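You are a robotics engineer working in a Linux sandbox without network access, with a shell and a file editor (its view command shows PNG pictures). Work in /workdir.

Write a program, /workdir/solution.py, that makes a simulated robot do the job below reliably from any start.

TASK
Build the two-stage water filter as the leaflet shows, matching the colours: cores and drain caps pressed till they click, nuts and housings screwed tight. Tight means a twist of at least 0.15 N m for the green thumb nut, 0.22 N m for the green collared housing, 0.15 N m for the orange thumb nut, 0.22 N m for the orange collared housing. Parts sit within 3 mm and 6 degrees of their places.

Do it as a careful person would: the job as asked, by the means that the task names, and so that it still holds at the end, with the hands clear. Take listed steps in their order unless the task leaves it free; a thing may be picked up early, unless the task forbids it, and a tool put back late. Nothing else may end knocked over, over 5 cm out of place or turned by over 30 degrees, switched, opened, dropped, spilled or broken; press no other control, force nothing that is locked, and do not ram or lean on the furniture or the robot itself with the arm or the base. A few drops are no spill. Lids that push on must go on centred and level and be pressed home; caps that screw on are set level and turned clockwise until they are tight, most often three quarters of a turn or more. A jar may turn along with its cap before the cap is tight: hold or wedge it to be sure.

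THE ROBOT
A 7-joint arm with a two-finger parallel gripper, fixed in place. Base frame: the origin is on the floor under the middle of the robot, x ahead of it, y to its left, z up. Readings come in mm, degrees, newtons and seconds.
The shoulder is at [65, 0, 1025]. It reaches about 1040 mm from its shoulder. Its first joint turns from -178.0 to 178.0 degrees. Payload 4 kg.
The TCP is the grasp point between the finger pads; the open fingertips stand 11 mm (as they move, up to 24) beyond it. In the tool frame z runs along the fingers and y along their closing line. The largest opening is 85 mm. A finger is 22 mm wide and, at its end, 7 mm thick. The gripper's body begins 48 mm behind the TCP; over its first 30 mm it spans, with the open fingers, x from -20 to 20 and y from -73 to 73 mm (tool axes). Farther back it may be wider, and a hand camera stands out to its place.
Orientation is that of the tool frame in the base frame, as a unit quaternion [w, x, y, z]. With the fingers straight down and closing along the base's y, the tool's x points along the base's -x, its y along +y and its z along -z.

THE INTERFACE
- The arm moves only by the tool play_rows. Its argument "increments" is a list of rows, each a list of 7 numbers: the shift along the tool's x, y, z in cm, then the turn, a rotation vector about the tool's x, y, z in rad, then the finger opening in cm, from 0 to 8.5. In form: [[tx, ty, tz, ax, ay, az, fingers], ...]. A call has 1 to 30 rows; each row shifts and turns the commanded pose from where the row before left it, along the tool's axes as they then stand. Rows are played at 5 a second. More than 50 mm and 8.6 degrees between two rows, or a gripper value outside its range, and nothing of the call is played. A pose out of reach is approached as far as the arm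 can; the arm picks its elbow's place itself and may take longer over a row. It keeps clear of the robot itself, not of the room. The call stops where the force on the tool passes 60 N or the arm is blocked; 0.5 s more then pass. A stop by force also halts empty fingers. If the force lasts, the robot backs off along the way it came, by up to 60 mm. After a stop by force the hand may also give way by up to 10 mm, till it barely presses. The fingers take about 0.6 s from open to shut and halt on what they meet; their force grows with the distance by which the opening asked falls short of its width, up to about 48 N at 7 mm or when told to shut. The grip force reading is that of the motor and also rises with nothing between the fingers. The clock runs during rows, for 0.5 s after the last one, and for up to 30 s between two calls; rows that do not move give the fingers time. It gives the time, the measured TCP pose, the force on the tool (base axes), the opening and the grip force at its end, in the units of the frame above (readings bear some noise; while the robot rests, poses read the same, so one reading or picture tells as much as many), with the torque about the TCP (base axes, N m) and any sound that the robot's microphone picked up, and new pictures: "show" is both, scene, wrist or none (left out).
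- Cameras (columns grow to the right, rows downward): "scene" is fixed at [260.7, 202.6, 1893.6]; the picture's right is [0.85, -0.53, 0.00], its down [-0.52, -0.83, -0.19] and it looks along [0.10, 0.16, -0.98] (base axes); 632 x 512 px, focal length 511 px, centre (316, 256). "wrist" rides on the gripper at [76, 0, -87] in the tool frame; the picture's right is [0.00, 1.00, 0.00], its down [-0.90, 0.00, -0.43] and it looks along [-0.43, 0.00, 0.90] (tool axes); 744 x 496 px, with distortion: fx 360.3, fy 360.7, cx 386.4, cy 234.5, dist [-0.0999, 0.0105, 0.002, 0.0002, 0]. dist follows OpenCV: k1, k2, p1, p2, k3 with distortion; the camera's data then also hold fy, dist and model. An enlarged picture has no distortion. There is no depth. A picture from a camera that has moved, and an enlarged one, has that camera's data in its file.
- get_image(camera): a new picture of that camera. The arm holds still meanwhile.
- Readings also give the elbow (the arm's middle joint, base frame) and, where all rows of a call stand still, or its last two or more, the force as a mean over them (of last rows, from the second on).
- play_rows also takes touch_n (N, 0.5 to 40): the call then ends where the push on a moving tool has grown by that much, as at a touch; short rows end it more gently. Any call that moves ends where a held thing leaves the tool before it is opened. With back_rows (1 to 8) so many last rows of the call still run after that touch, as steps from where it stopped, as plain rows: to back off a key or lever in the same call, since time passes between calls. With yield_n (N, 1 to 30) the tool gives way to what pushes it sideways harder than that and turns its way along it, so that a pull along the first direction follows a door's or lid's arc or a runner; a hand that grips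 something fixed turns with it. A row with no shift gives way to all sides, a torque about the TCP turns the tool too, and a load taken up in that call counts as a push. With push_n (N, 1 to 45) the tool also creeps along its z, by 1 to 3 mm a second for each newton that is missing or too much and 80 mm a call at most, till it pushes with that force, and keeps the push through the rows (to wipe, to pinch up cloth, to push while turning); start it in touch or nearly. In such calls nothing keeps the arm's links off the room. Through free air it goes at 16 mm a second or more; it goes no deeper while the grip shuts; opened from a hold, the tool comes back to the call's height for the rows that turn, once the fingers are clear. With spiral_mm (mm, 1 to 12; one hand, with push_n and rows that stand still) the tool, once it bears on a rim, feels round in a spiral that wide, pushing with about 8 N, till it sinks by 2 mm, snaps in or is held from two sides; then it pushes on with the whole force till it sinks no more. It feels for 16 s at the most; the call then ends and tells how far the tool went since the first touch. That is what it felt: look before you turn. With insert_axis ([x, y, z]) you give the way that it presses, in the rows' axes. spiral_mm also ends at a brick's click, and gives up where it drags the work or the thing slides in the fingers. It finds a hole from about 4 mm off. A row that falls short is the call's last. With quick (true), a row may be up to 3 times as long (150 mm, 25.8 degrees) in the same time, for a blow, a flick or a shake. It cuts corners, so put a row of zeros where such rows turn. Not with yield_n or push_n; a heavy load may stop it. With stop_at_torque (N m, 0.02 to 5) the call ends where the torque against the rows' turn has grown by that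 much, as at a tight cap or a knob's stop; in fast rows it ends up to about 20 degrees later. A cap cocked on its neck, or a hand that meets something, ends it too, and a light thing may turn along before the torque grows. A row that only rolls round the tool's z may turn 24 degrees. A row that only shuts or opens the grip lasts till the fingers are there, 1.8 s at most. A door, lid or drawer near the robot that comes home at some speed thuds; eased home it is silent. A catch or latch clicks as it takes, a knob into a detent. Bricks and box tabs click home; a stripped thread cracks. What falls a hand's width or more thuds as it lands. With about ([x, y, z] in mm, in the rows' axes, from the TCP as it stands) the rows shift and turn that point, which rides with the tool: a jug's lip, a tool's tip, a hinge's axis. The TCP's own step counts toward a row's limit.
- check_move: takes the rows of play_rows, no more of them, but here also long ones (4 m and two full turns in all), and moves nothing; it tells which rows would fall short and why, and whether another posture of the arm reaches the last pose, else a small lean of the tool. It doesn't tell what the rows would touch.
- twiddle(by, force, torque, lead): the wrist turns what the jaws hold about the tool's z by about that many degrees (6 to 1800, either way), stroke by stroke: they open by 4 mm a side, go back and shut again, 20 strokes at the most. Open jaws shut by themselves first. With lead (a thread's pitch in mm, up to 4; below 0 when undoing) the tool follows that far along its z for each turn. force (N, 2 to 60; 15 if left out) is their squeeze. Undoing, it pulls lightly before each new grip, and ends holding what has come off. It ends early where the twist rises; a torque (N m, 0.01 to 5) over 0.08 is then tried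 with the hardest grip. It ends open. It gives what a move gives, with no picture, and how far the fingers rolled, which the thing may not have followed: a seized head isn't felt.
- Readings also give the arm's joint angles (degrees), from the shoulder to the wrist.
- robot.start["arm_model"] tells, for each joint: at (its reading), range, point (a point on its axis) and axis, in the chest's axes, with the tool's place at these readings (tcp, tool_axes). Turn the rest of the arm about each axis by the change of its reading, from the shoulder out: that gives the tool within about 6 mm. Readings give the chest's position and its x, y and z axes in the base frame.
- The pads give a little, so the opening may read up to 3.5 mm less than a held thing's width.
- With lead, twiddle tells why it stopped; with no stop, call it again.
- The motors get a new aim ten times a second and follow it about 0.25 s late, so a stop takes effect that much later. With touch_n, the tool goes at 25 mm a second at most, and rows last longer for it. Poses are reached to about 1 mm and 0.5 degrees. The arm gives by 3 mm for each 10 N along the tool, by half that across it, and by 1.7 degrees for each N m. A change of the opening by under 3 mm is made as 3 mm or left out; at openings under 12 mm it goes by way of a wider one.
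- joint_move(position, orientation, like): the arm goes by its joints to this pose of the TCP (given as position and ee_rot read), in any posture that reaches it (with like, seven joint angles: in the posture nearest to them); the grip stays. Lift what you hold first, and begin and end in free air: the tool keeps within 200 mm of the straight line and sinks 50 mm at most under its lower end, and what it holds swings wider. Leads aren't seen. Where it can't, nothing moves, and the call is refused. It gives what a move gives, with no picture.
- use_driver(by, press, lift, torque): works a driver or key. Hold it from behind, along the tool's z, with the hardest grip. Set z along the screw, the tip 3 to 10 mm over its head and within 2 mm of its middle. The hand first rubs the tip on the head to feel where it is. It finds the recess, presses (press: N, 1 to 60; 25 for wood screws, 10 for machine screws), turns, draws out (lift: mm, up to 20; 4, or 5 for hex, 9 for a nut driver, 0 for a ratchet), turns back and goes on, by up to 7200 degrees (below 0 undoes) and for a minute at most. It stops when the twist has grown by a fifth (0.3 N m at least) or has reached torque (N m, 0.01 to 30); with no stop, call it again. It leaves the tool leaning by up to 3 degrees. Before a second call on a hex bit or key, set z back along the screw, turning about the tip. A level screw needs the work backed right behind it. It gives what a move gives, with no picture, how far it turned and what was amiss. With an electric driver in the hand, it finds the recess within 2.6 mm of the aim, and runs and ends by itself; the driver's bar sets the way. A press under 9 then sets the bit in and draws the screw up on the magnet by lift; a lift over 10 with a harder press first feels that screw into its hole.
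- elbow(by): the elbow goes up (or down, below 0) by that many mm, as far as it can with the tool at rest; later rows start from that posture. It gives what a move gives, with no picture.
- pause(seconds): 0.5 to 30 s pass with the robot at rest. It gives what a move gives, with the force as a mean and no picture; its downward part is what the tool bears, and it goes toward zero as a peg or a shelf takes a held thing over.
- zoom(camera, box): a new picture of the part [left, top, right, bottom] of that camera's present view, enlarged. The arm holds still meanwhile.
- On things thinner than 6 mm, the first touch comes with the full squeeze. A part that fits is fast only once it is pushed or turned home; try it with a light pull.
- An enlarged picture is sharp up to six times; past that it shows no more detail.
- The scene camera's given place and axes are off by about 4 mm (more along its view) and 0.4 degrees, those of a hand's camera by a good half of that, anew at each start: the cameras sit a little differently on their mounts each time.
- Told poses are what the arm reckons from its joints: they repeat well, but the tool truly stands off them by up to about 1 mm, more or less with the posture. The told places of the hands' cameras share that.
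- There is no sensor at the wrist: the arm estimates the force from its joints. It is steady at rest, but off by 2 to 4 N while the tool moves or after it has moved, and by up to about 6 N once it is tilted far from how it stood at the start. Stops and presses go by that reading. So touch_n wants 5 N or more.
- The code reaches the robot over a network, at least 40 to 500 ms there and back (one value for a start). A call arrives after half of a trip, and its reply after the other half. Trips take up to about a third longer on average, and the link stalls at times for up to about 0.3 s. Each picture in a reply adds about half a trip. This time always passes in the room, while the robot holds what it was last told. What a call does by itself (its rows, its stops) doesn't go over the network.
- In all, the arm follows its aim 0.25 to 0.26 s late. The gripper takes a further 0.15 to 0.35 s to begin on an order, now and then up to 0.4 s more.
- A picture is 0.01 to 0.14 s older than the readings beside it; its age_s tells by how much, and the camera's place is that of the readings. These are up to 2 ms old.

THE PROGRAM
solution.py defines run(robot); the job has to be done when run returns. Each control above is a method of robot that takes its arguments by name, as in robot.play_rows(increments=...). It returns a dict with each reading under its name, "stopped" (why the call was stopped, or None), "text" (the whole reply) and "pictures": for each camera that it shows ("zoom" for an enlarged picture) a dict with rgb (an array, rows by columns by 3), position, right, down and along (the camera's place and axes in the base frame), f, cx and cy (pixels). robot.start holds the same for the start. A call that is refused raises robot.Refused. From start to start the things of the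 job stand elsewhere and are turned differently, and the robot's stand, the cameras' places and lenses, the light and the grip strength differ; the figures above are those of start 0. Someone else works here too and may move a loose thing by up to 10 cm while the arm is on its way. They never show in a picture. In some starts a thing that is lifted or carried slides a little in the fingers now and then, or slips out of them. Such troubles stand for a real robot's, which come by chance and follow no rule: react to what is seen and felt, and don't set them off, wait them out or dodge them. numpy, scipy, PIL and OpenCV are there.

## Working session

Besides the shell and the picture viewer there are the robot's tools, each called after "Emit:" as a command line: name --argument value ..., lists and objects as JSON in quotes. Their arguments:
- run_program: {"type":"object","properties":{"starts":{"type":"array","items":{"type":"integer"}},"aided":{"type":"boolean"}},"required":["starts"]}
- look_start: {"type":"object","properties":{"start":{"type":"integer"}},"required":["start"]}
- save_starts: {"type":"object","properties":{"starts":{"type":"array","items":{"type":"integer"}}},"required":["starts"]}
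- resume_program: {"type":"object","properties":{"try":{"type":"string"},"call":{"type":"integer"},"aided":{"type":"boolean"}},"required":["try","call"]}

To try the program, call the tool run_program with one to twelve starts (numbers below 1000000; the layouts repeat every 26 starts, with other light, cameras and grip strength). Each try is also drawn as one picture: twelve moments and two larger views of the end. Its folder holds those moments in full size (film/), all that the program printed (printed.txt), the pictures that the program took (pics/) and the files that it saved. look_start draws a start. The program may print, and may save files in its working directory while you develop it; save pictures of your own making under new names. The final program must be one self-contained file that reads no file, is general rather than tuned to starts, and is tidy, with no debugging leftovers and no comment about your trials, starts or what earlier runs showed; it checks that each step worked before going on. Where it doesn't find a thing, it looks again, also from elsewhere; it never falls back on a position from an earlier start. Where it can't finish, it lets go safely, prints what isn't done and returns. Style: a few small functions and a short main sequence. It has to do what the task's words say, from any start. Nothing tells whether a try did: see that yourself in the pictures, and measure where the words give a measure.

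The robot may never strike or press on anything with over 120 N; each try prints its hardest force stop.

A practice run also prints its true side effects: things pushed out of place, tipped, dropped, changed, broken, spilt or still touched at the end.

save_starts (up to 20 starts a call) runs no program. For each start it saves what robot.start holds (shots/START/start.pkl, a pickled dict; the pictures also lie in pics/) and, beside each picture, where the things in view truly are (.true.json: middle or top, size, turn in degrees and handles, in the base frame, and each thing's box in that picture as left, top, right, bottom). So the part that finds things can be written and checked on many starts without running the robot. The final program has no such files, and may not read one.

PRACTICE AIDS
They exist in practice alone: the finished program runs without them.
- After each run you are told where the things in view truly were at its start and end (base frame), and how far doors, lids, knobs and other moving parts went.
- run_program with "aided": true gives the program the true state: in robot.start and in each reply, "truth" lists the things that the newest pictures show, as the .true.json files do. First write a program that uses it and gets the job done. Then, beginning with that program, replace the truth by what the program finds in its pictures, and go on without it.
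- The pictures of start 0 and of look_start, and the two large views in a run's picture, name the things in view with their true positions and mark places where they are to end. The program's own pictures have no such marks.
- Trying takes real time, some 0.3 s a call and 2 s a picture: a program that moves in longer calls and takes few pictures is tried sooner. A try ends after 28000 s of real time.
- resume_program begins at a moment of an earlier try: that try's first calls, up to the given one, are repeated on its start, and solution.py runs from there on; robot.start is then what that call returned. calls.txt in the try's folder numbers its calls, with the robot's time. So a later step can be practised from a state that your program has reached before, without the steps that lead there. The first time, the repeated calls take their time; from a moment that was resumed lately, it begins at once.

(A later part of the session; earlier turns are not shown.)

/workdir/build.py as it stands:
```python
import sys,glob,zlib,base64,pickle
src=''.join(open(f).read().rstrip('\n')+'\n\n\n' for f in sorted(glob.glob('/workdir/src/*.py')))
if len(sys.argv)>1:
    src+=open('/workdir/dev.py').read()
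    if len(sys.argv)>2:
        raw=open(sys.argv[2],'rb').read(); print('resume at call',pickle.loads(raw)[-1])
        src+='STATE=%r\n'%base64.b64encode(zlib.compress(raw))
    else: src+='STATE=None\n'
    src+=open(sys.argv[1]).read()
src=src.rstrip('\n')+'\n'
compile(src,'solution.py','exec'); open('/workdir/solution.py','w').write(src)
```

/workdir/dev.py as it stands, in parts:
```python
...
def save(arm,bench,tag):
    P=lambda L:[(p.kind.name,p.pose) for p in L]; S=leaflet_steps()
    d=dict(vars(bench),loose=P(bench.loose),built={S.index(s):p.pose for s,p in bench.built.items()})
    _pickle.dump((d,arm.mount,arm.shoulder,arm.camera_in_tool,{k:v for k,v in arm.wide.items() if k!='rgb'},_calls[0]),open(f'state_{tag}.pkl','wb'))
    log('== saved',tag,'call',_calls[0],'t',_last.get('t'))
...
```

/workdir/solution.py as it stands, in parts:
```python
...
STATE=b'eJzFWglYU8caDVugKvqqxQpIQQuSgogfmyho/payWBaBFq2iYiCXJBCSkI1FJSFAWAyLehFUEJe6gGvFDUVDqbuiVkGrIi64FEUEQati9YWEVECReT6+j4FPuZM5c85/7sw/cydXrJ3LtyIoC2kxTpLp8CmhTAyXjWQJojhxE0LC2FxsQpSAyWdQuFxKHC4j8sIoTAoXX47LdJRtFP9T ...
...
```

```bash
cd /workdir && awk 'length>120' src/*.py | head; python3 build.py; grep -c "development hooks\|STATE\|pickle\|truth" solution.py; wc -l solution.py; python3 -c "import ast;ast.parse(open('solution.py').read());print('ok')"; ls runs | tail -20
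```

```text
0
1803 solution.py
ok
057_start139
057_start140
057_start141
057_start142
057_start156
058_start141
059_start141
060_start13
060_start14
060_start15
060_start16
060_start17
060_start18
060_start19
060_start20
060_start21
060_start22
060_start23
060_start24
062_start138
```

Emit:
run_program --starts '[25,170,172,176,179,169]'

```text
start 25: the program ran to its end; ended at 1668 s after 587 calls; force stops 0; side effects: none; picture: runs/063_start25/film.png
truly, at the start (base frame, mm): housing seal middle [627.0, 246.0, 760.0], turned -49.0 degrees; white felt pad middle [549.0, 495.0, 745.0], turned -51.0 degrees; black carbon disc middle [81.0, 625.0, 745.0], turned -21.0 degrees; white felt pad middle [359.0, 443.0, 745.0], turned 112.0 degrees; black carbon disc middle [187.0, 536.0, 745.0], turned -104.0 degrees; white felt pad middle [297.0, 474.0, 745.0], turned -45.0 degrees; housing seal middle [688.0, 176.0, 760.0], turned -49.0 degrees; yellow strainer disc middle [427.0, 711.0, 744.0], turned -68.0 degrees; blue softener ring middle [435.0, 588.0, 746.0], turned 43.0 degrees; blue softener ring middle [391.0, 625.0, 746.0], turned 135.0 degrees; blue softener ring middle [628.0, 404.0, 746.0], turned 149.0 degrees; yellow strainer disc middle [266.0, 596.0, 744.0], turned 97.0 degrees; green core tube middle [416.0, 260.0, 752.0], turned -79.0 degrees; green thumb nut middle [386.0, 551.0, 745.0], turned -138.0 degrees; green collared housing middle [864.0, 261.0, 768.0], turned -126.0 degrees; red drain cap middle [512.0, 264.0, 747.0], turned 159.0 degrees
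truly, at the end (base frame, mm): housing seal middle [558.0, 341.0, 786.0], turned -40.0 degrees; white felt pad middle [483.0, 415.0, 808.0], turned -49.0 degrees; black carbon disc middle [483.0, 416.0, 838.0], turned -20.0 degrees; white felt pad middle [482.0, 416.0, 828.0], turned 113.0 degrees; black carbon disc middle [483.0, 416.0, 818.0], turned -103.0 degrees; white felt pad middle [483.0, 415.0, 848.0], turned -46.0 degrees; housing seal middle [483.0, 416.0, 786.0], turned -42.0 degrees; yellow strainer disc middle [557.0, 342.0, 849.0], turned -68.0 degrees; blue softener ring middle [558.0, 342.0, 828.0], turned 43.0 degrees; blue softener ring middle [558.0, 341.0, 839.0], turned 134.0 degrees; blue softener ring middle [557.0, 340.0, 817.0], turned 148.0 degrees; yellow strainer disc middle [556.0, 341.0, 807.0], turned 96.0 degrees; green thumb nut middle [482.0, 416.0, 858.0], turned 92.0 degrees; green collared housing middle [482.0, 416.0, 837.0], turned 115.0 degrees; red drain cap middle [557.0, 341.0, 884.0], turned 159.0 degrees; orange thumb nut middle [557.0, 341.0, 858.0], turned 11.0 degrees
The filter is built.

start 170: the program ran to its end; ended at 1900 s after 626 calls; force stops 0; side effects: none; picture: runs/063_start170/film.png
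truly, at the start (base frame, mm): housing seal middle [498.0, 309.0, 760.0], turned -45.0 degrees; white felt pad middle [69.0, 658.0, 745.0], turned 153.0 degrees; black carbon disc middle [320.0, 424.0, 745.0], turned 161.0 degrees; white felt pad middle [248.0, 864.0, 745.0], turned 50.0 degrees; black carbon disc middle [262.0, 672.0, 745.0], turned -78.0 degrees; white felt pad middle [285.0, 486.0, 745.0], turned 57.0 degrees; housing seal middle [563.0, 244.0, 760.0], turned -45.0 degrees; yellow strainer disc middle [436.0, 654.0, 744.0], turned 16.0 degrees; blue softener ring middle [353.0, 357.0, 746.0], turned -49.0 degrees; blue softener ring middle [304.0, 620.0, 746.0], turned -55.0 degrees; blue softener ring middle [97.0, 735.0, 746.0], turned 144.0 degrees; yellow strainer disc middle [125.0, 612.0, 744.0], turned -102.0 degrees; green core tube middle [456.0, 187.0, 752.0], turned -112.0 degrees; green thumb nut middle [374.0, 278.0, 745.0], turned 136.0 degrees; green collared housing middle [729.0, 369.0, 768.0], turned 25.0 degrees; red drain cap middle [462.0, 577.0, 747.0], turned 77.0 degrees
truly, at the end (base frame, mm): housing seal middle [376.0, 523.0, 786.0], turned -50.0 degrees; white felt pad middle [376.0, 521.0, 808.0], turned 155.0 degrees; black carbon disc middle [377.0, 522.0, 838.0], turned 161.0 degrees; white felt pad middle [377.0, 522.0, 848.0], turned 49.0 degrees; black carbon disc middle [376.0, 522.0, 818.0], turned -78.0 degrees; white felt pad middle [376.0, 522.0, 828.0], turned 56.0 degrees; housing seal middle [452.0, 447.0, 786.0], turned -49.0 degrees; yellow strainer disc middle [451.0, 448.0, 849.0], turned 17.0 degrees; blue softener ring middle [451.0, 447.0, 828.0], turned -49.0 degrees; blue softener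 ring middle [451.0, 448.0, 817.0], turned -59.0 degrees; blue softener ring middle [451.0, 448.0, 839.0], turned 144.0 degrees; green core tube middle [376.0, 522.0, 827.0], turned 114.0 degrees; green thumb nut middle [376.0, 522.0, 858.0], turned 34.0 degrees; green collared housing middle [376.0, 522.0, 837.0], turned -159.0 degrees; red drain cap middle [451.0, 447.0, 884.0], turned 80.0 degrees; orange thumb nut middle [451.0, 447.0, 858.0], turned 31.0 degrees
The filter is built.

start 172: the program ran to its end; ended at 1807 s after 619 calls; force stops 0; side effects: none; picture: runs/063_start172/film.png
truly, at the start (base frame, mm): housing seal middle [505.0, 204.0, 760.0], turned -38.0 degrees; white felt pad middle [315.0, 453.0, 745.0], turned 36.0 degrees; black carbon disc middle [283.0, 622.0, 745.0], turned 41.0 degrees; white felt pad middle [546.0, 519.0, 745.0], turned -143.0 degrees; black carbon disc middle [163.0, 560.0, 745.0], turned 168.0 degrees; white felt pad middle [422.0, 373.0, 745.0], turned 50.0 degrees; housing seal middle [577.0, 147.0, 760.0], turned -38.0 degrees; yellow strainer disc middle [152.0, 644.0, 744.0], turned -117.0 degrees; blue softener ring middle [240.0, 528.0, 746.0], turned -24.0 degrees; blue softener ring middle [369.0, 625.0, 746.0], turned -37.0 degrees; blue softener ring middle [263.0, 698.0, 746.0], turned 90.0 degrees; yellow strainer disc middle [474.0, 598.0, 744.0], turned -55.0 degrees; green core tube middle [713.0, 37.0, 752.0], turned -48.0 degrees; green thumb nut middle [409.0, 721.0, 745.0], turned -49.0 degrees; green collared housing middle [402.0, 268.0, 768.0], turned -8.0 degrees; red drain cap middle [562.0, 457.0, 747.0], turned 69.0 degrees
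truly, at the end (base frame, mm): housing seal middle [412.0, 487.0, 786.0], turned -43.0 degrees; white felt pad middle [412.0, 487.0, 828.0], turned 45.0 degrees; black carbon disc middle [412.0, 487.0, 818.0], turned 41.0 degrees; white felt pad middle [412.0, 486.0, 808.0], turned -137.0 degrees; black carbon disc middle [412.0, 486.0, 838.0], turned 168.0 degrees; white felt pad middle [412.0, 487.0, 848.0], turned 51.0 degrees; housing seal middle [487.0, 412.0, 786.0], turned -45.0 degrees; blue softener ring middle [486.0, 412.0, 828.0], turned -25.0 degrees; blue softener ring middle [486.0, 412.0, 817.0], turned -33.0 degrees; blue softener ring middle [487.0, 411.0, 839.0], turned 89.0 degrees; yellow strainer disc middle [486.0, 411.0, 849.0], turned -54.0 degrees; green core tube middle [412.0, 486.0, 827.0], turned -71.0 degrees; green thumb nut middle [412.0, 486.0, 858.0], turned 175.0 degrees; green collared housing middle [412.0, 486.0, 837.0], turned -164.0 degrees; red drain cap middle [486.0, 412.0, 884.0], turned 68.0 degrees; orange thumb nut middle [486.0, 412.0, 858.0], turned 110.0 degrees
Trouble with the orange nut of the orange stage: the orange nut slipped from the fingers.
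The filter is built.

start 176: the program ran to its end; ended at 1727 s after 592 calls; force stops 0; side effects: none; picture: runs/063_start176/film.png
truly, at the start (base frame, mm): housing seal middle [486.0, -27.0, 760.0], turned -81.0 degrees; white felt pad middle [709.0, 273.0, 745.0], turned 74.0 degrees; black carbon disc middle [536.0, 481.0, 745.0], turned 133.0 degrees; white felt pad middle [496.0, 112.0, 745.0], turned 177.0 degrees; black carbon disc middle [631.0, 458.0, 745.0], turned 17.0 degrees; white felt pad middle [521.0, 609.0, 745.0], turned 79.0 degrees; housing seal middle [501.0, -117.0, 760.0], turned -81.0 degrees; yellow strainer disc middle [728.0, 598.0, 744.0], turned 43.0 degrees; blue softener ring middle [567.0, 335.0, 746.0], turned -87.0 degrees; blue softener ring middle [468.0, 231.0, 746.0], turned -9.0 degrees; blue softener ring middle [478.0, 307.0, 746.0], turned 144.0 degrees; yellow strainer disc middle [622.0, 341.0, 744.0], turned 93.0 degrees; green core tube middle [766.0, -226.0, 752.0], turned -19.0 degrees; green thumb nut middle [410.0, -59.0, 745.0], turned 21.0 degrees; green collared housing middle [528.0, -277.0, 768.0], turned -133.0 degrees; red drain cap middle [405.0, -114.0, 747.0], turned -29.0 degrees
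truly, at the end (base frame, mm): housing seal middle [586.0, 203.0, 786.0], turned -80.0 degrees; white felt pad middle [585.0, 204.0, 808.0], turned 75.0 degrees; black carbon disc middle [586.0, 204.0, 818.0], turned 128.0 degrees; white felt pad middle [585.0, 204.0, 828.0], turned -176.0 degrees; black carbon disc middle [586.0, 204.0, 838.0], turned 16.0 degrees; white felt pad middle [585.0, 204.0, 848.0], turned 78.0 degrees; yellow strainer disc middle [585.0, 98.0, 849.0], turned 51.0 degrees; blue softener ring middle [585.0, 97.0, 828.0], turned -89.0 degrees; blue softener ring middle [585.0, 97.0, 839.0], turned -17.0 degrees; blue softener ring middle [585.0, 96.0, 817.0], turned 143.0 degrees; green core tube middle [585.0, 203.0, 827.0], turned 146.0 degrees; green thumb nut middle [585.0, 203.0, 858.0], turned -153.0 degrees; green collared housing middle [585.0, 203.0, 837.0], turned 84.0 degrees; red drain cap middle [585.0, 203.0, 884.0], turned -29.0 degrees; orange core tube middle [585.0, 97.0, 827.0], turned 166.0 degrees; orange thumb nut middle [585.0, 97.0, 858.0], turned 70.0 degrees
The filter is built.

start 179: the program ran to its end; ended at 1693 s after 589 calls; force stops 0; side effects: none; picture: runs/063_start179/film.png
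truly, at the start (base frame, mm): housing seal middle [430.0, 190.0, 760.0], turned -43.0 degrees; white felt pad middle [335.0, 528.0, 745.0], turned 38.0 degrees; black carbon disc middle [177.0, 573.0, 745.0], turned 1.0 degrees; white felt pad middle [93.0, 587.0, 745.0], turned 142.0 degrees; black carbon disc middle [127.0, 826.0, 745.0], turned -18.0 degrees; white felt pad middle [96.0, 493.0, 745.0], turned 46.0 degrees; housing seal middle [497.0, 127.0, 760.0], turned -43.0 degrees; yellow strainer disc middle [102.0, 713.0, 744.0], turned -146.0 degrees; blue softener ring middle [337.0, 169.0, 746.0], turned -38.0 degrees; blue softener ring middle [311.0, 601.0, 746.0], turned -42.0 degrees; blue softener ring middle [-38.0, 558.0, 746.0], turned 24.0 degrees; yellow strainer disc middle [264.0, 542.0, 744.0], turned -57.0 degrees; green core tube middle [231.0, 300.0, 752.0], turned -120.0 degrees; green thumb nut middle [166.0, 352.0, 745.0], turned 116.0 degrees; green collared housing middle [550.0, 319.0, 768.0], turned -131.0 degrees; red drain cap middle [136.0, 458.0, 747.0], turned -155.0 degrees
truly, at the end (base frame, mm): housing seal middle [306.0, 452.0, 786.0], turned -47.0 degrees; white felt pad middle [305.0, 451.0, 828.0], turned 42.0 degrees; black carbon disc middle [306.0, 451.0, 818.0], turned 7.0 degrees; white felt pad middle [306.0, 451.0, 808.0], turned 133.0 degrees; black carbon disc middle [306.0, 452.0, 838.0], turned -37.0 degrees; white felt pad middle [306.0, 452.0, 848.0], turned 49.0 degrees; housing seal middle [381.0, 377.0, 786.0], turned -49.0 degrees; yellow strainer disc middle [380.0, 377.0, 849.0], turned -147.0 degrees; blue softener ring middle [381.0, 377.0, 839.0], turned -35.0 degrees; blue softener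 ring middle [381.0, 377.0, 817.0], turned -40.0 degrees; blue softener ring middle [381.0, 376.0, 828.0], turned 25.0 degrees; green core tube middle [305.0, 451.0, 827.0], turned -110.0 degrees; green thumb nut middle [305.0, 451.0, 858.0], turned 4.0 degrees; green collared housing middle [305.0, 451.0, 837.0], turned 147.0 degrees; red drain cap middle [380.0, 376.0, 884.0], turned -155.0 degrees; orange thumb nut middle [380.0, 376.0, 858.0], turned 71.0 degrees
The filter is built.

start 169: the program ran to its end; ended at 1968 s after 631 calls; force stops 0; side effects: none; picture: runs/063_start169/film.png
truly, at the start (base frame, mm): housing seal middle [406.0, 231.0, 760.0], turned -44.0 degrees; white felt pad middle [0.0, 526.0, 745.0], turned -52.0 degrees; black carbon disc middle [303.0, 660.0, 745.0], turned -21.0 degrees; white felt pad middle [-60.0, 600.0, 745.0], turned -136.0 degrees; black carbon disc middle [93.0, 557.0, 745.0], turned 90.0 degrees; white felt pad middle [5.0, 804.0, 745.0], turned 137.0 degrees; housing seal middle [472.0, 167.0, 760.0], turned -44.0 degrees; yellow strainer disc middle [18.0, 623.0, 744.0], turned 123.0 degrees; blue softener ring middle [245.0, 349.0, 746.0], turned -123.0 degrees; blue softener ring middle [189.0, 595.0, 746.0], turned -133.0 degrees; blue softener ring middle [174.0, 412.0, 746.0], turned -162.0 degrees; yellow strainer disc middle [96.0, 758.0, 744.0], turned -136.0 degrees; green core tube middle [285.0, 270.0, 752.0], turned -176.0 degrees; green thumb nut middle [472.0, 459.0, 745.0], turned -10.0 degrees; green collared housing middle [578.0, 419.0, 768.0], turned 32.0 degrees; red drain cap middle [71.0, 477.0, 747.0], turned 48.0 degrees
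truly, at the end (base frame, mm): housing seal middle [270.0, 487.0, 786.0], turned -47.0 degrees; white felt pad middle [270.0, 487.0, 828.0], turned -53.0 degrees; black carbon disc middle [270.0, 487.0, 838.0], turned -22.0 degrees; white felt pad middle [270.0, 487.0, 808.0], turned -135.0 degrees; black carbon disc middle [270.0, 487.0, 818.0], turned 89.0 degrees; white felt pad middle [270.0, 487.0, 848.0], turned 136.0 degrees; housing seal middle [345.0, 412.0, 786.0], turned -48.0 degrees; yellow strainer disc middle [344.0, 411.0, 807.0], turned 122.0 degrees; blue softener ring middle [345.0, 411.0, 839.0], turned -125.0 degrees; blue softener ring middle [345.0, 411.0, 817.0], turned -133.0 degrees; blue softener ring middle [345.0, 411.0, 828.0], turned -164.0 degrees; yellow strainer disc middle [345.0, 411.0, 849.0], turned -138.0 degrees; green core tube middle [270.0, 486.0, 827.0], turned -60.0 degrees; green thumb nut middle [270.0, 486.0, 858.0], turned -100.0 degrees; green collared housing middle [270.0, 486.0, 837.0], turned 47.0 degrees; red drain cap middle [345.0, 412.0, 884.0], turned 48.0 degrees
Trouble with the orange core of the orange stage: the orange core is not in its seat.
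Trouble with the black disc of the green stage: the fingers missed the black disc.
The filter is built.
```

View /workdir/runs/063_start25/film.png

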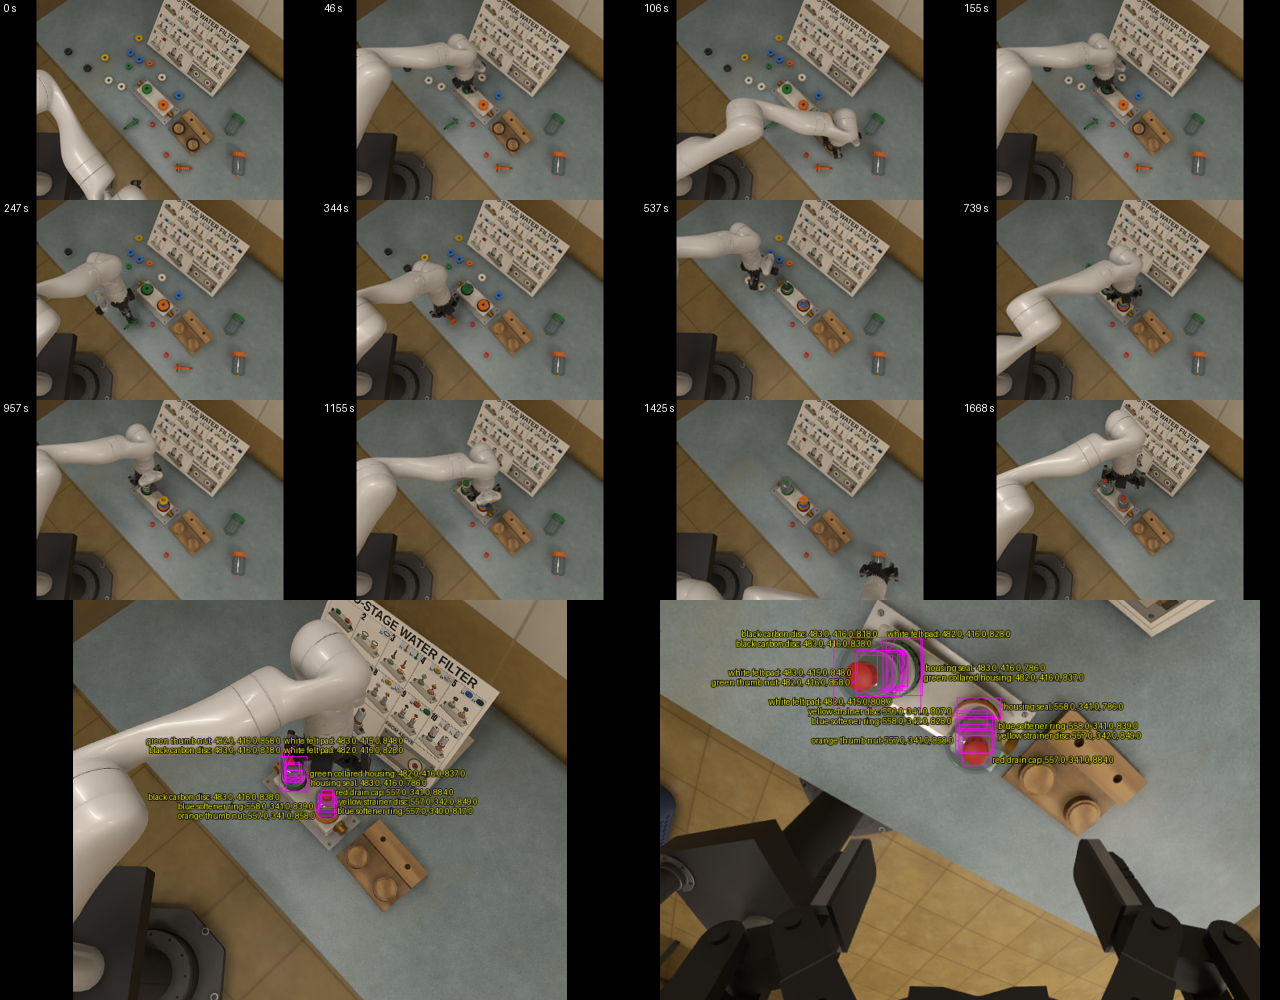

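View /workdir/runs/063_start169/film.png

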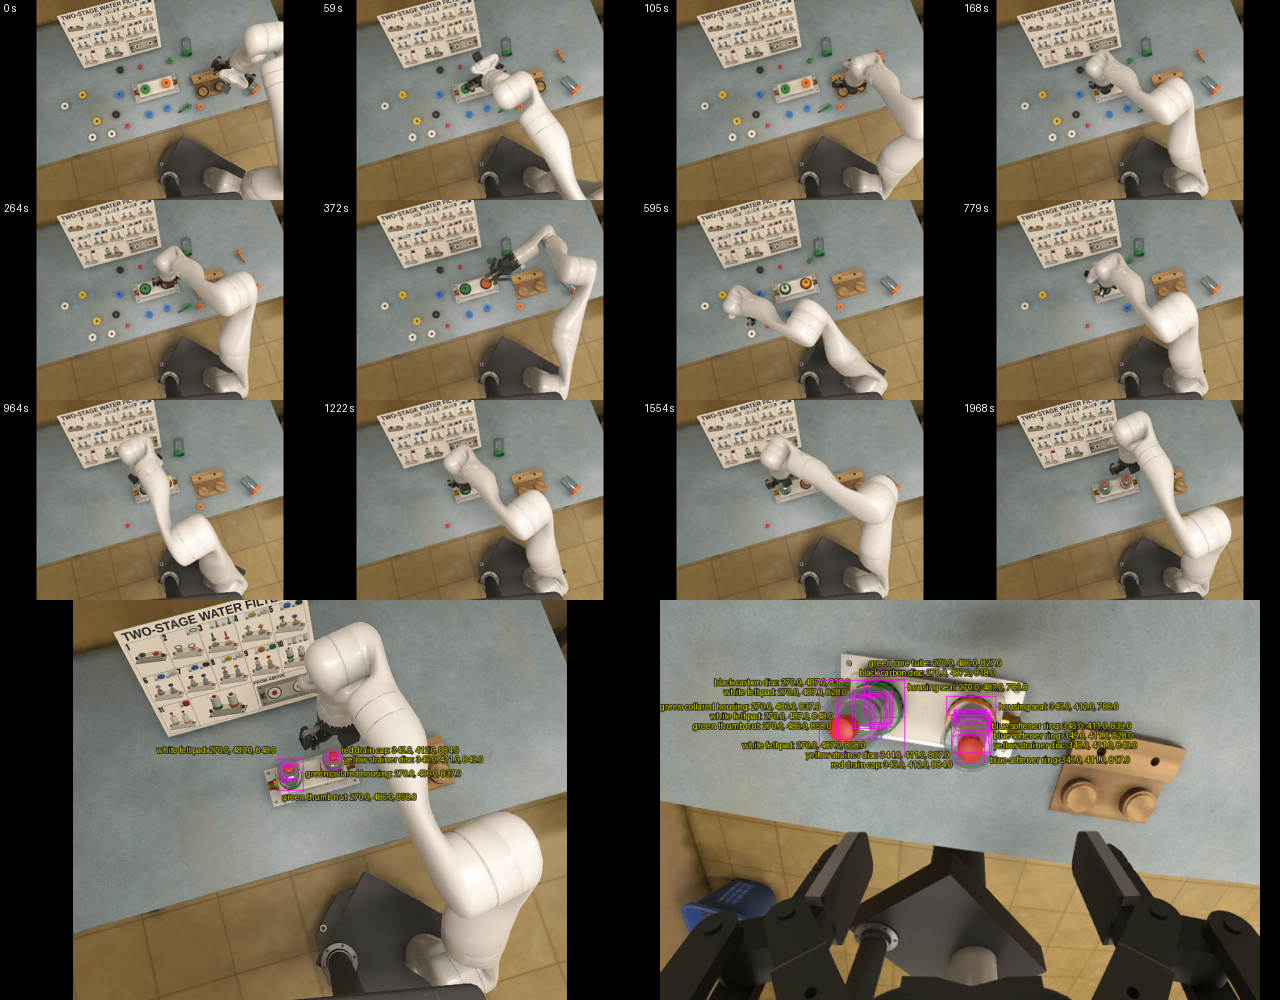

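```bash
cd /workdir && ls runs/063_start169 runs/063_start169/film; cat runs/063_start169/printed.txt; tail -5 runs/063_start169/calls.txt; cp solution.py /tmp/solution_063.py; rm -rf /tmp/src_063; cp -r src /tmp/src_063
```

```text
runs/063_start169:
calls.txt
film
film.png
pics
printed.txt
solution.py

runs/063_start169/film:
00_0s.png
01_59s.png
02_105s.png
03_168s.png
04_264s.png
05_372s.png
06_595s.png
07_779s.png
08_964s.png
09_1222s.png
10_1554s.png
11_1968s.png
Trouble with the orange core of the orange stage: the orange core is not in its seat.
Trouble with the black disc of the green stage: the fingers missed the black disc.
The filter is built.
627 1958.7 s play_rows
628 1959.9 s play_rows
629 1961.5 s play_rows
630 1962.7 s play_rows
631 1967.7 s joint_move
```

```bash
cd /workdir && python3 - <<'E'
from PIL import Image
ims=[Image.open(f'runs/063_start{s}/film.png').convert('RGB').crop((0,600,1280,1000)) for s in (170,172,176,179)]
m=Image.new('RGB',(1280,1600))
for i,im in enumerate(ims): m.paste(im,(0,400*i))
m.save('/tmp/m063.png')
E
```

```text
(no output)
```

View /tmp/m063.png

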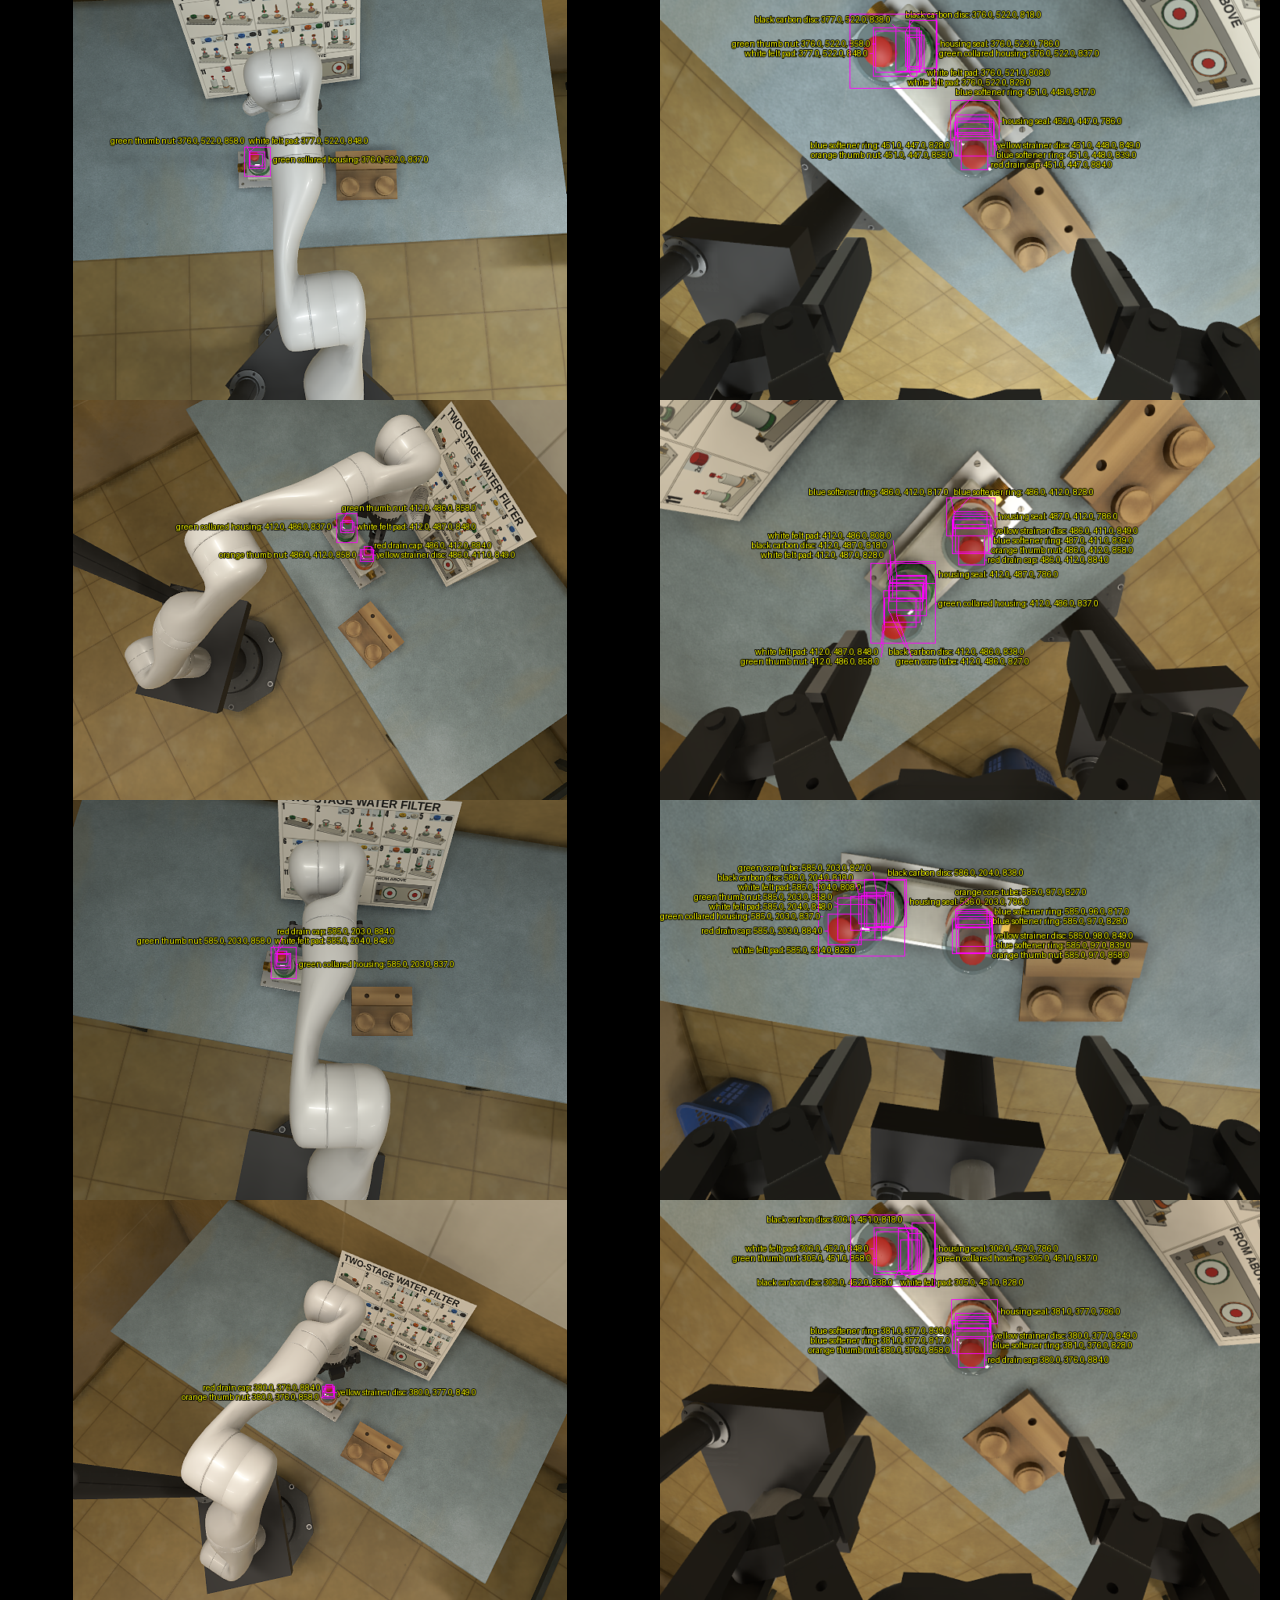

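Emit:
run_program --starts '[171,173,174,175,177,178]'

```text
start 171: the program ran to its end; ended at 1848 s after 620 calls; force stops 0; side effects: none; picture: runs/064_start171/film.png
truly, at the start (base frame, mm): housing seal middle [514.0, 316.0, 760.0], turned -45.0 degrees; white felt pad middle [560.0, 513.0, 745.0], turned 36.0 degrees; black carbon disc middle [242.0, 594.0, 745.0], turned -43.0 degrees; white felt pad middle [474.0, 587.0, 745.0], turned -9.0 degrees; black carbon disc middle [205.0, 647.0, 745.0], turned 164.0 degrees; white felt pad middle [394.0, 702.0, 745.0], turned -71.0 degrees; housing seal middle [579.0, 251.0, 760.0], turned -45.0 degrees; yellow strainer disc middle [309.0, 809.0, 744.0], turned -124.0 degrees; blue softener ring middle [328.0, 625.0, 746.0], turned -69.0 degrees; blue softener ring middle [279.0, 712.0, 746.0], turned -129.0 degrees; blue softener ring middle [296.0, 343.0, 746.0], turned 44.0 degrees; yellow strainer disc middle [124.0, 611.0, 744.0], turned 41.0 degrees; green core tube middle [421.0, 586.0, 754.0], turned -82.0 degrees; green thumb nut middle [108.0, 703.0, 745.0], turned -128.0 degrees; green collared housing middle [365.0, 309.0, 768.0], turned 52.0 degrees; red drain cap middle [713.0, 353.0, 747.0], turned 169.0 degrees
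truly, at the end (base frame, mm): housing seal middle [377.0, 522.0, 786.0], turned -48.0 degrees; white felt pad middle [376.0, 522.0, 808.0], turned 39.0 degrees; black carbon disc middle [376.0, 522.0, 838.0], turned -43.0 degrees; white felt pad middle [376.0, 522.0, 828.0], turned -18.0 degrees; black carbon disc middle [376.0, 522.0, 818.0], turned 169.0 degrees; white felt pad middle [376.0, 522.0, 848.0], turned -67.0 degrees; housing seal middle [452.0, 447.0, 786.0], turned -44.0 degrees; yellow strainer disc middle [452.0, 448.0, 849.0], turned -126.0 degrees; blue softener ring middle [451.0, 448.0, 817.0], turned -69.0 degrees; blue softener ring middle [452.0, 448.0, 839.0], turned -127.0 degrees; blue softener ring middle [451.0, 447.0, 828.0], turned 46.0 degrees; green core tube middle [376.0, 522.0, 827.0], turned 139.0 degrees; green thumb nut middle [376.0, 522.0, 858.0], turned 86.0 degrees; green collared housing middle [376.0, 522.0, 837.0], turned 177.0 degrees; red drain cap middle [451.0, 447.0, 884.0], turned 169.0 degrees; orange thumb nut middle [451.0, 447.0, 858.0], turned 43.0 degrees
The filter is built.

start 173: the program ran to its end; ended at 1946 s after 670 calls; force stops 0; side effects: none; picture: runs/064_start173/film.png
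truly, at the start (base frame, mm): housing seal middle [254.0, -547.0, 760.0], turned -142.0 degrees; white felt pad middle [581.0, -143.0, 745.0], turned -172.0 degrees; black carbon disc middle [570.0, -526.0, 745.0], turned 56.0 degrees; white felt pad middle [306.0, -428.0, 745.0], turned -26.0 degrees; black carbon disc middle [434.0, -264.0, 745.0], turned 178.0 degrees; white felt pad middle [592.0, -392.0, 745.0], turned 94.0 degrees; housing seal middle [181.0, -603.0, 760.0], turned -142.0 degrees; yellow strainer disc middle [519.0, -346.0, 744.0], turned -120.0 degrees; blue softener ring middle [623.0, -74.0, 746.0], turned -119.0 degrees; blue softener ring middle [750.0, -251.0, 746.0], turned -108.0 degrees; blue softener ring middle [589.0, -308.0, 746.0], turned -123.0 degrees; yellow strainer disc middle [619.0, -225.0, 744.0], turned -80.0 degrees; green core tube middle [416.0, -566.0, 754.0], turned -121.0 degrees; green thumb nut middle [667.0, -280.0, 745.0], turned 139.0 degrees; green collared housing middle [385.0, -775.0, 768.0], turned 169.0 degrees; red drain cap middle [378.0, -350.0, 747.0], turned -114.0 degrees
truly, at the end (base frame, mm): housing seal middle [377.0, -522.0, 786.0], turned -148.0 degrees; white felt pad middle [451.0, -447.0, 848.0], turned -170.0 degrees; black carbon disc middle [451.0, -448.0, 838.0], turned 55.0 degrees; white felt pad middle [451.0, -447.0, 808.0], turned -22.0 degrees; black carbon disc middle [451.0, -447.0, 818.0], turned 177.0 degrees; white felt pad middle [452.0, -446.0, 828.0], turned 86.0 degrees; housing seal middle [450.0, -447.0, 786.0], turned -141.0 degrees; blue softener ring middle [375.0, -521.0, 828.0], turned -120.0 degrees; blue softener ring middle [376.0, -523.0, 839.0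], turned -107.0 degrees; blue softener ring middle [376.0, -522.0, 817.0], turned -119.0 degrees; yellow strainer disc middle [375.0, -522.0, 849.0], turned -81.0 degrees; green core tube middle [451.0, -447.0, 827.0], turned 169.0 degrees; green thumb nut middle [451.0, -447.0, 858.0], turned 35.0 degrees; green collared housing middle [451.0, -447.0, 837.0], turned 13.0 degrees; red drain cap middle [376.0, -522.0, 884.0], turned -110.0 degrees; orange core tube middle [376.0, -522.0, 827.0], turned -96.0 degrees
Trouble with the black seal of the green stage: the black seal does not go down.
Trouble with the green core of the green stage: the fingers have no room.
The filter is built.

start 174: the program ran to its end; ended at 1643 s after 572 calls; force stops 0; side effects: none; picture: runs/064_start174/film.png
truly, at the start (base frame, mm): housing seal middle [424.0, 248.0, 760.0], turned -35.0 degrees; white felt pad middle [110.0, 731.0, 745.0], turned 67.0 degrees; black carbon disc middle [-45.0, 658.0, 745.0], turned 169.0 degrees; white felt pad middle [191.0, 360.0, 745.0], turned 42.0 degrees; black carbon disc middle [78.0, 518.0, 745.0], turned 158.0 degrees; white felt pad middle [301.0, 637.0, 745.0], turned -40.0 degrees; yellow strainer disc middle [95.0, 598.0, 744.0], turned -97.0 degrees; blue softener ring middle [168.0, 554.0, 746.0], turned 56.0 degrees; blue softener ring middle [-75.0, 729.0, 746.0], turned 155.0 degrees; blue softener ring middle [396.0, 492.0, 746.0], turned -28.0 degrees; yellow strainer disc middle [179.0, 642.0, 744.0], turned -108.0 degrees; green core tube middle [709.0, 298.0, 752.0], turned -171.0 degrees; green thumb nut middle [448.0, 529.0, 745.0], turned -82.0 degrees; green collared housing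 middle [391.0, 127.0, 768.0], turned -134.0 degrees; red drain cap middle [206.0, 304.0, 747.0], turned 70.0 degrees; orange core tube middle [614.0, 333.0, 752.0], turned -113.0 degrees
truly, at the end (base frame, mm): housing seal middle [306.0, 451.0, 786.0], turned -37.0 degrees; white felt pad middle [305.0, 452.0, 848.0], turned 64.0 degrees; black carbon disc middle [306.0, 451.0, 838.0], turned 171.0 degrees; white felt pad middle [306.0, 451.0, 828.0], turned 42.0 degrees; black carbon disc middle [306.0, 451.0, 818.0], turned 157.0 degrees; white felt pad middle [306.0, 451.0, 808.0], turned -39.0 degrees; housing seal middle [381.0, 377.0, 786.0], turned 79.0 degrees; yellow strainer disc middle [380.0, 377.0, 849.0], turned -96.0 degrees; blue softener ring middle [380.0, 377.0, 828.0], turned 57.0 degrees; blue softener ring middle [380.0, 376.0, 839.0], turned 156.0 degrees; blue softener ring middle [380.0, 376.0, 817.0], turned -29.0 degrees; yellow strainer disc middle [380.0, 376.0, 807.0], turned -104.0 degrees; green core tube middle [305.0, 451.0, 827.0], turned -37.0 degrees; green thumb nut middle [305.0, 451.0, 858.0], turned -178.0 degrees; green collared housing middle [305.0, 451.0, 837.0], turned 159.0 degrees; red drain cap middle [380.0, 376.0, 884.0], turned 72.0 degrees
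The filter is built.

start 175: the program ran to its end; ended at 1828 s after 576 calls; force stops 0; side effects: none; picture: runs/064_start175/film.png
truly, at the start (base frame, mm): housing seal middle [475.0, 288.0, 760.0], turned -45.0 degrees; white felt pad middle [30.0, 648.0, 745.0], turned -63.0 degrees; black carbon disc middle [94.0, 581.0, 745.0], turned -149.0 degrees; white felt pad middle [242.0, 429.0, 745.0], turned 54.0 degrees; black carbon disc middle [238.0, 560.0, 745.0], turned -15.0 degrees; white felt pad middle [422.0, 555.0, 745.0], turned -7.0 degrees; housing seal middle [540.0, 223.0, 760.0], turned -45.0 degrees; yellow strainer disc middle [266.0, 700.0, 744.0], turned 178.0 degrees; blue softener ring middle [98.0, 776.0, 746.0], turned 160.0 degrees; blue softener ring middle [-33.0, 616.0, 746.0], turned -124.0 degrees; blue softener ring middle [147.0, 672.0, 746.0], turned 128.0 degrees; yellow strainer disc middle [182.0, 470.0, 744.0], turned 8.0 degrees; green core tube middle [740.0, 380.0, 752.0], turned 137.0 degrees; green thumb nut middle [296.0, 392.0, 745.0], turned 56.0 degrees; green collared housing middle [557.0, 419.0, 768.0], turned -118.0 degrees; red drain cap middle [258.0, 319.0, 747.0], turned -8.0 degrees
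truly, at the end (base frame, mm): housing seal middle [341.0, 487.0, 786.0], turned -42.0 degrees; white felt pad middle [341.0, 487.0, 808.0], turned -61.0 degrees; black carbon disc middle [341.0, 487.0, 818.0], turned -149.0 degrees; white felt pad middle [341.0, 486.0, 828.0], turned 47.0 degrees; black carbon disc middle [341.0, 486.0, 838.0], turned -17.0 degrees; white felt pad middle [341.0, 487.0, 848.0], turned 5.0 degrees; housing seal middle [416.0, 412.0, 786.0], turned -41.0 degrees; yellow strainer disc middle [415.0, 411.0, 849.0], turned 175.0 degrees; blue softener ring middle [416.0, 411.0, 839.0], turned 160.0 degrees; blue softener ring middle [416.0, 411.0, 817.0], turned -125.0 degrees; blue softener ring middle [416.0, 411.0, 828.0], turned 127.0 degrees; green core tube middle [341.0, 486.0, 827.0], turned -168.0 degrees; green thumb nut middle [341.0, 486.0, 858.0], turned -104.0 degrees; green collared housing middle [341.0, 486.0, 837.0], turned 126.0 degrees; red drain cap middle [416.0, 412.0, 884.0], turned -9.0 degrees; orange core tube middle [416.0, 412.0, 827.0], turned -92.0 degrees
The filter is built.

start 177: the program ran to its end; ended at 1697 s after 582 calls; force stops 0; side effects: none; picture: runs/064_start177/film.png
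truly, at the start (base frame, mm): housing seal middle [467.0, 293.0, 760.0], turned -50.0 degrees; white felt pad middle [229.0, 357.0, 745.0], turned 101.0 degrees; black carbon disc middle [323.0, 696.0, 745.0], turned -131.0 degrees; white felt pad middle [258.0, 583.0, 745.0], turned 14.0 degrees; black carbon disc middle [208.0, 791.0, 745.0], turned 153.0 degrees; white felt pad middle [214.0, 506.0, 745.0], turned 165.0 degrees; housing seal middle [526.0, 223.0, 760.0], turned -50.0 degrees; yellow strainer disc middle [14.0, 596.0, 744.0], turned 96.0 degrees; blue softener ring middle [42.0, 702.0, 746.0], turned 172.0 degrees; blue softener ring middle [142.0, 827.0, 746.0], turned -95.0 degrees; blue softener ring middle [434.0, 528.0, 746.0], turned 77.0 degrees; yellow strainer disc middle [264.0, 429.0, 744.0], turned -169.0 degrees; green core tube middle [672.0, 172.0, 752.0], turned 20.0 degrees; green thumb nut middle [315.0, 377.0, 745.0], turned -112.0 degrees; green collared housing middle [635.0, 391.0, 768.0], turned -103.0 degrees; red drain cap middle [312.0, 308.0, 747.0], turned -163.0 degrees
truly, at the end (base frame, mm): housing seal middle [341.0, 487.0, 786.0], turned -49.0 degrees; white felt pad middle [341.0, 486.0, 808.0], turned 104.0 degrees; black carbon disc middle [341.0, 487.0, 818.0], turned -131.0 degrees; white felt pad middle [341.0, 487.0, 828.0], turned 21.0 degrees; black carbon disc middle [341.0, 487.0, 838.0], turned 159.0 degrees; white felt pad middle [341.0, 487.0, 848.0], turned -170.0 degrees; housing seal middle [416.0, 412.0, 786.0], turned -52.0 degrees; yellow strainer disc middle [415.0, 411.0, 849.0], turned 63.0 degrees; blue softener ring middle [416.0, 412.0, 828.0], turned 167.0 degrees; blue softener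 ring middle [415.0, 412.0, 839.0], turned -113.0 degrees; blue softener ring middle [416.0, 412.0, 817.0], turned 74.0 degrees; yellow strainer disc middle [416.0, 411.0, 807.0], turned -170.0 degrees; green core tube middle [341.0, 486.0, 827.0], turned 123.0 degrees; green thumb nut middle [341.0, 486.0, 858.0], turned 131.0 degrees; green collared housing middle [341.0, 486.0, 837.0], turned 119.0 degrees; red drain cap middle [416.0, 412.0, 884.0], turned -161.0 degrees
Trouble with the yellow disc of the orange stage: the fingers missed the yellow disc.
The filter is built.

start 178: the program ran to its end; ended at 1924 s after 620 calls; force stops 0; side effects: none; picture: runs/064_start178/film.png
truly, at the start (base frame, mm): housing seal middle [547.0, 182.0, 760.0], turned -73.0 degrees; white felt pad middle [188.0, 417.0, 745.0], turned 79.0 degrees; black carbon disc middle [359.0, 740.0, 745.0], turned 93.0 degrees; white felt pad middle [256.0, 449.0, 745.0], turned -16.0 degrees; black carbon disc middle [395.0, 620.0, 745.0], turned 88.0 degrees; white felt pad middle [393.0, 221.0, 745.0], turned -40.0 degrees; housing seal middle [575.0, 95.0, 760.0], turned -73.0 degrees; yellow strainer disc middle [206.0, 511.0, 744.0], turned -7.0 degrees; blue softener ring middle [597.0, 355.0, 746.0], turned 126.0 degrees; blue softener ring middle [370.0, 495.0, 746.0], turned -2.0 degrees; blue softener ring middle [312.0, 402.0, 746.0], turned -39.0 degrees; yellow strainer disc middle [525.0, 522.0, 744.0], turned 161.0 degrees; green core tube middle [823.0, 124.0, 752.0], turned -142.0 degrees; green thumb nut middle [436.0, 266.0, 745.0], turned -70.0 degrees; green collared housing middle [829.0, 295.0, 768.0], turned 125.0 degrees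; red drain cap middle [615.0, 445.0, 747.0], turned 35.0 degrees
truly, at the end (base frame, mm): housing seal middle [447.0, 381.0, 786.0], turned -74.0 degrees; white felt pad middle [447.0, 380.0, 848.0], turned 77.0 degrees; black carbon disc middle [447.0, 380.0, 838.0], turned 93.0 degrees; white felt pad middle [446.0, 380.0, 828.0], turned -13.0 degrees; black carbon disc middle [447.0, 380.0, 818.0], turned 87.0 degrees; white felt pad middle [447.0, 381.0, 808.0], turned -32.0 degrees; housing seal middle [522.0, 306.0, 786.0], turned 23.0 degrees; yellow strainer disc middle [522.0, 305.0, 849.0], turned -54.0 degrees; blue softener ring middle [522.0, 305.0, 817.0], turned 71.0 degrees; blue softener ring middle [522.0, 305.0, 839.0], turned -44.0 degrees; blue softener ring middle [521.0, 305.0, 828.0], turned -84.0 degrees; yellow strainer disc middle [521.0, 305.0, 807.0], turned 115.0 degrees; green core tube middle [447.0, 380.0, 827.0], turned 112.0 degrees; green thumb nut middle [447.0, 380.0, 858.0], turned 154.0 degrees; green collared housing middle [447.0, 380.0, 837.0], turned 123.0 degrees; red drain cap middle [447.0, 380.0, 884.0], turned 42.0 degrees
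Trouble with the black seal of the orange stage: the arm stopped in row 19: the held thing left the tool.
Trouble with the orange core of the orange stage: the arm stopped in row 12: the held thing left the tool.
The filter is built.
```

```bash
cd /workdir && python3 - <<'E'
from PIL import Image
S=(171,173,174,175,177,178)
for k in (0,1):
    ims=[Image.open(f'runs/064_start{s}/film.png').convert('RGB').crop((0,600,1280,1000)) for s in S[3*k:3*k+3]]
    m=Image.new('RGB',(1280,1200))
    for i,im in enumerate(ims): m.paste(im,(0,400*i))
    m.save(f'/tmp/m064_{k}.png')
E
cmp solution.py runs/064_start178/solution.py && echo same; for s in 171 173 174 175 177 178; do echo $s; cat runs/064_start$s/printed.txt; done
```

```text
same
171
The filter is built.
173
Trouble with the black seal of the green stage: the black seal does not go down.
Trouble with the green core of the green stage: the fingers have no room.
The filter is built.
174
The filter is built.
175
The filter is built.
177
Trouble with the yellow disc of the orange stage: the fingers missed the yellow disc.
The filter is built.
178
Trouble with the black seal of the orange stage: the arm stopped in row 19: the held thing left the tool.
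Trouble with the orange core of the orange stage: the arm stopped in row 12: the held thing left the tool.
The filter is built.
```

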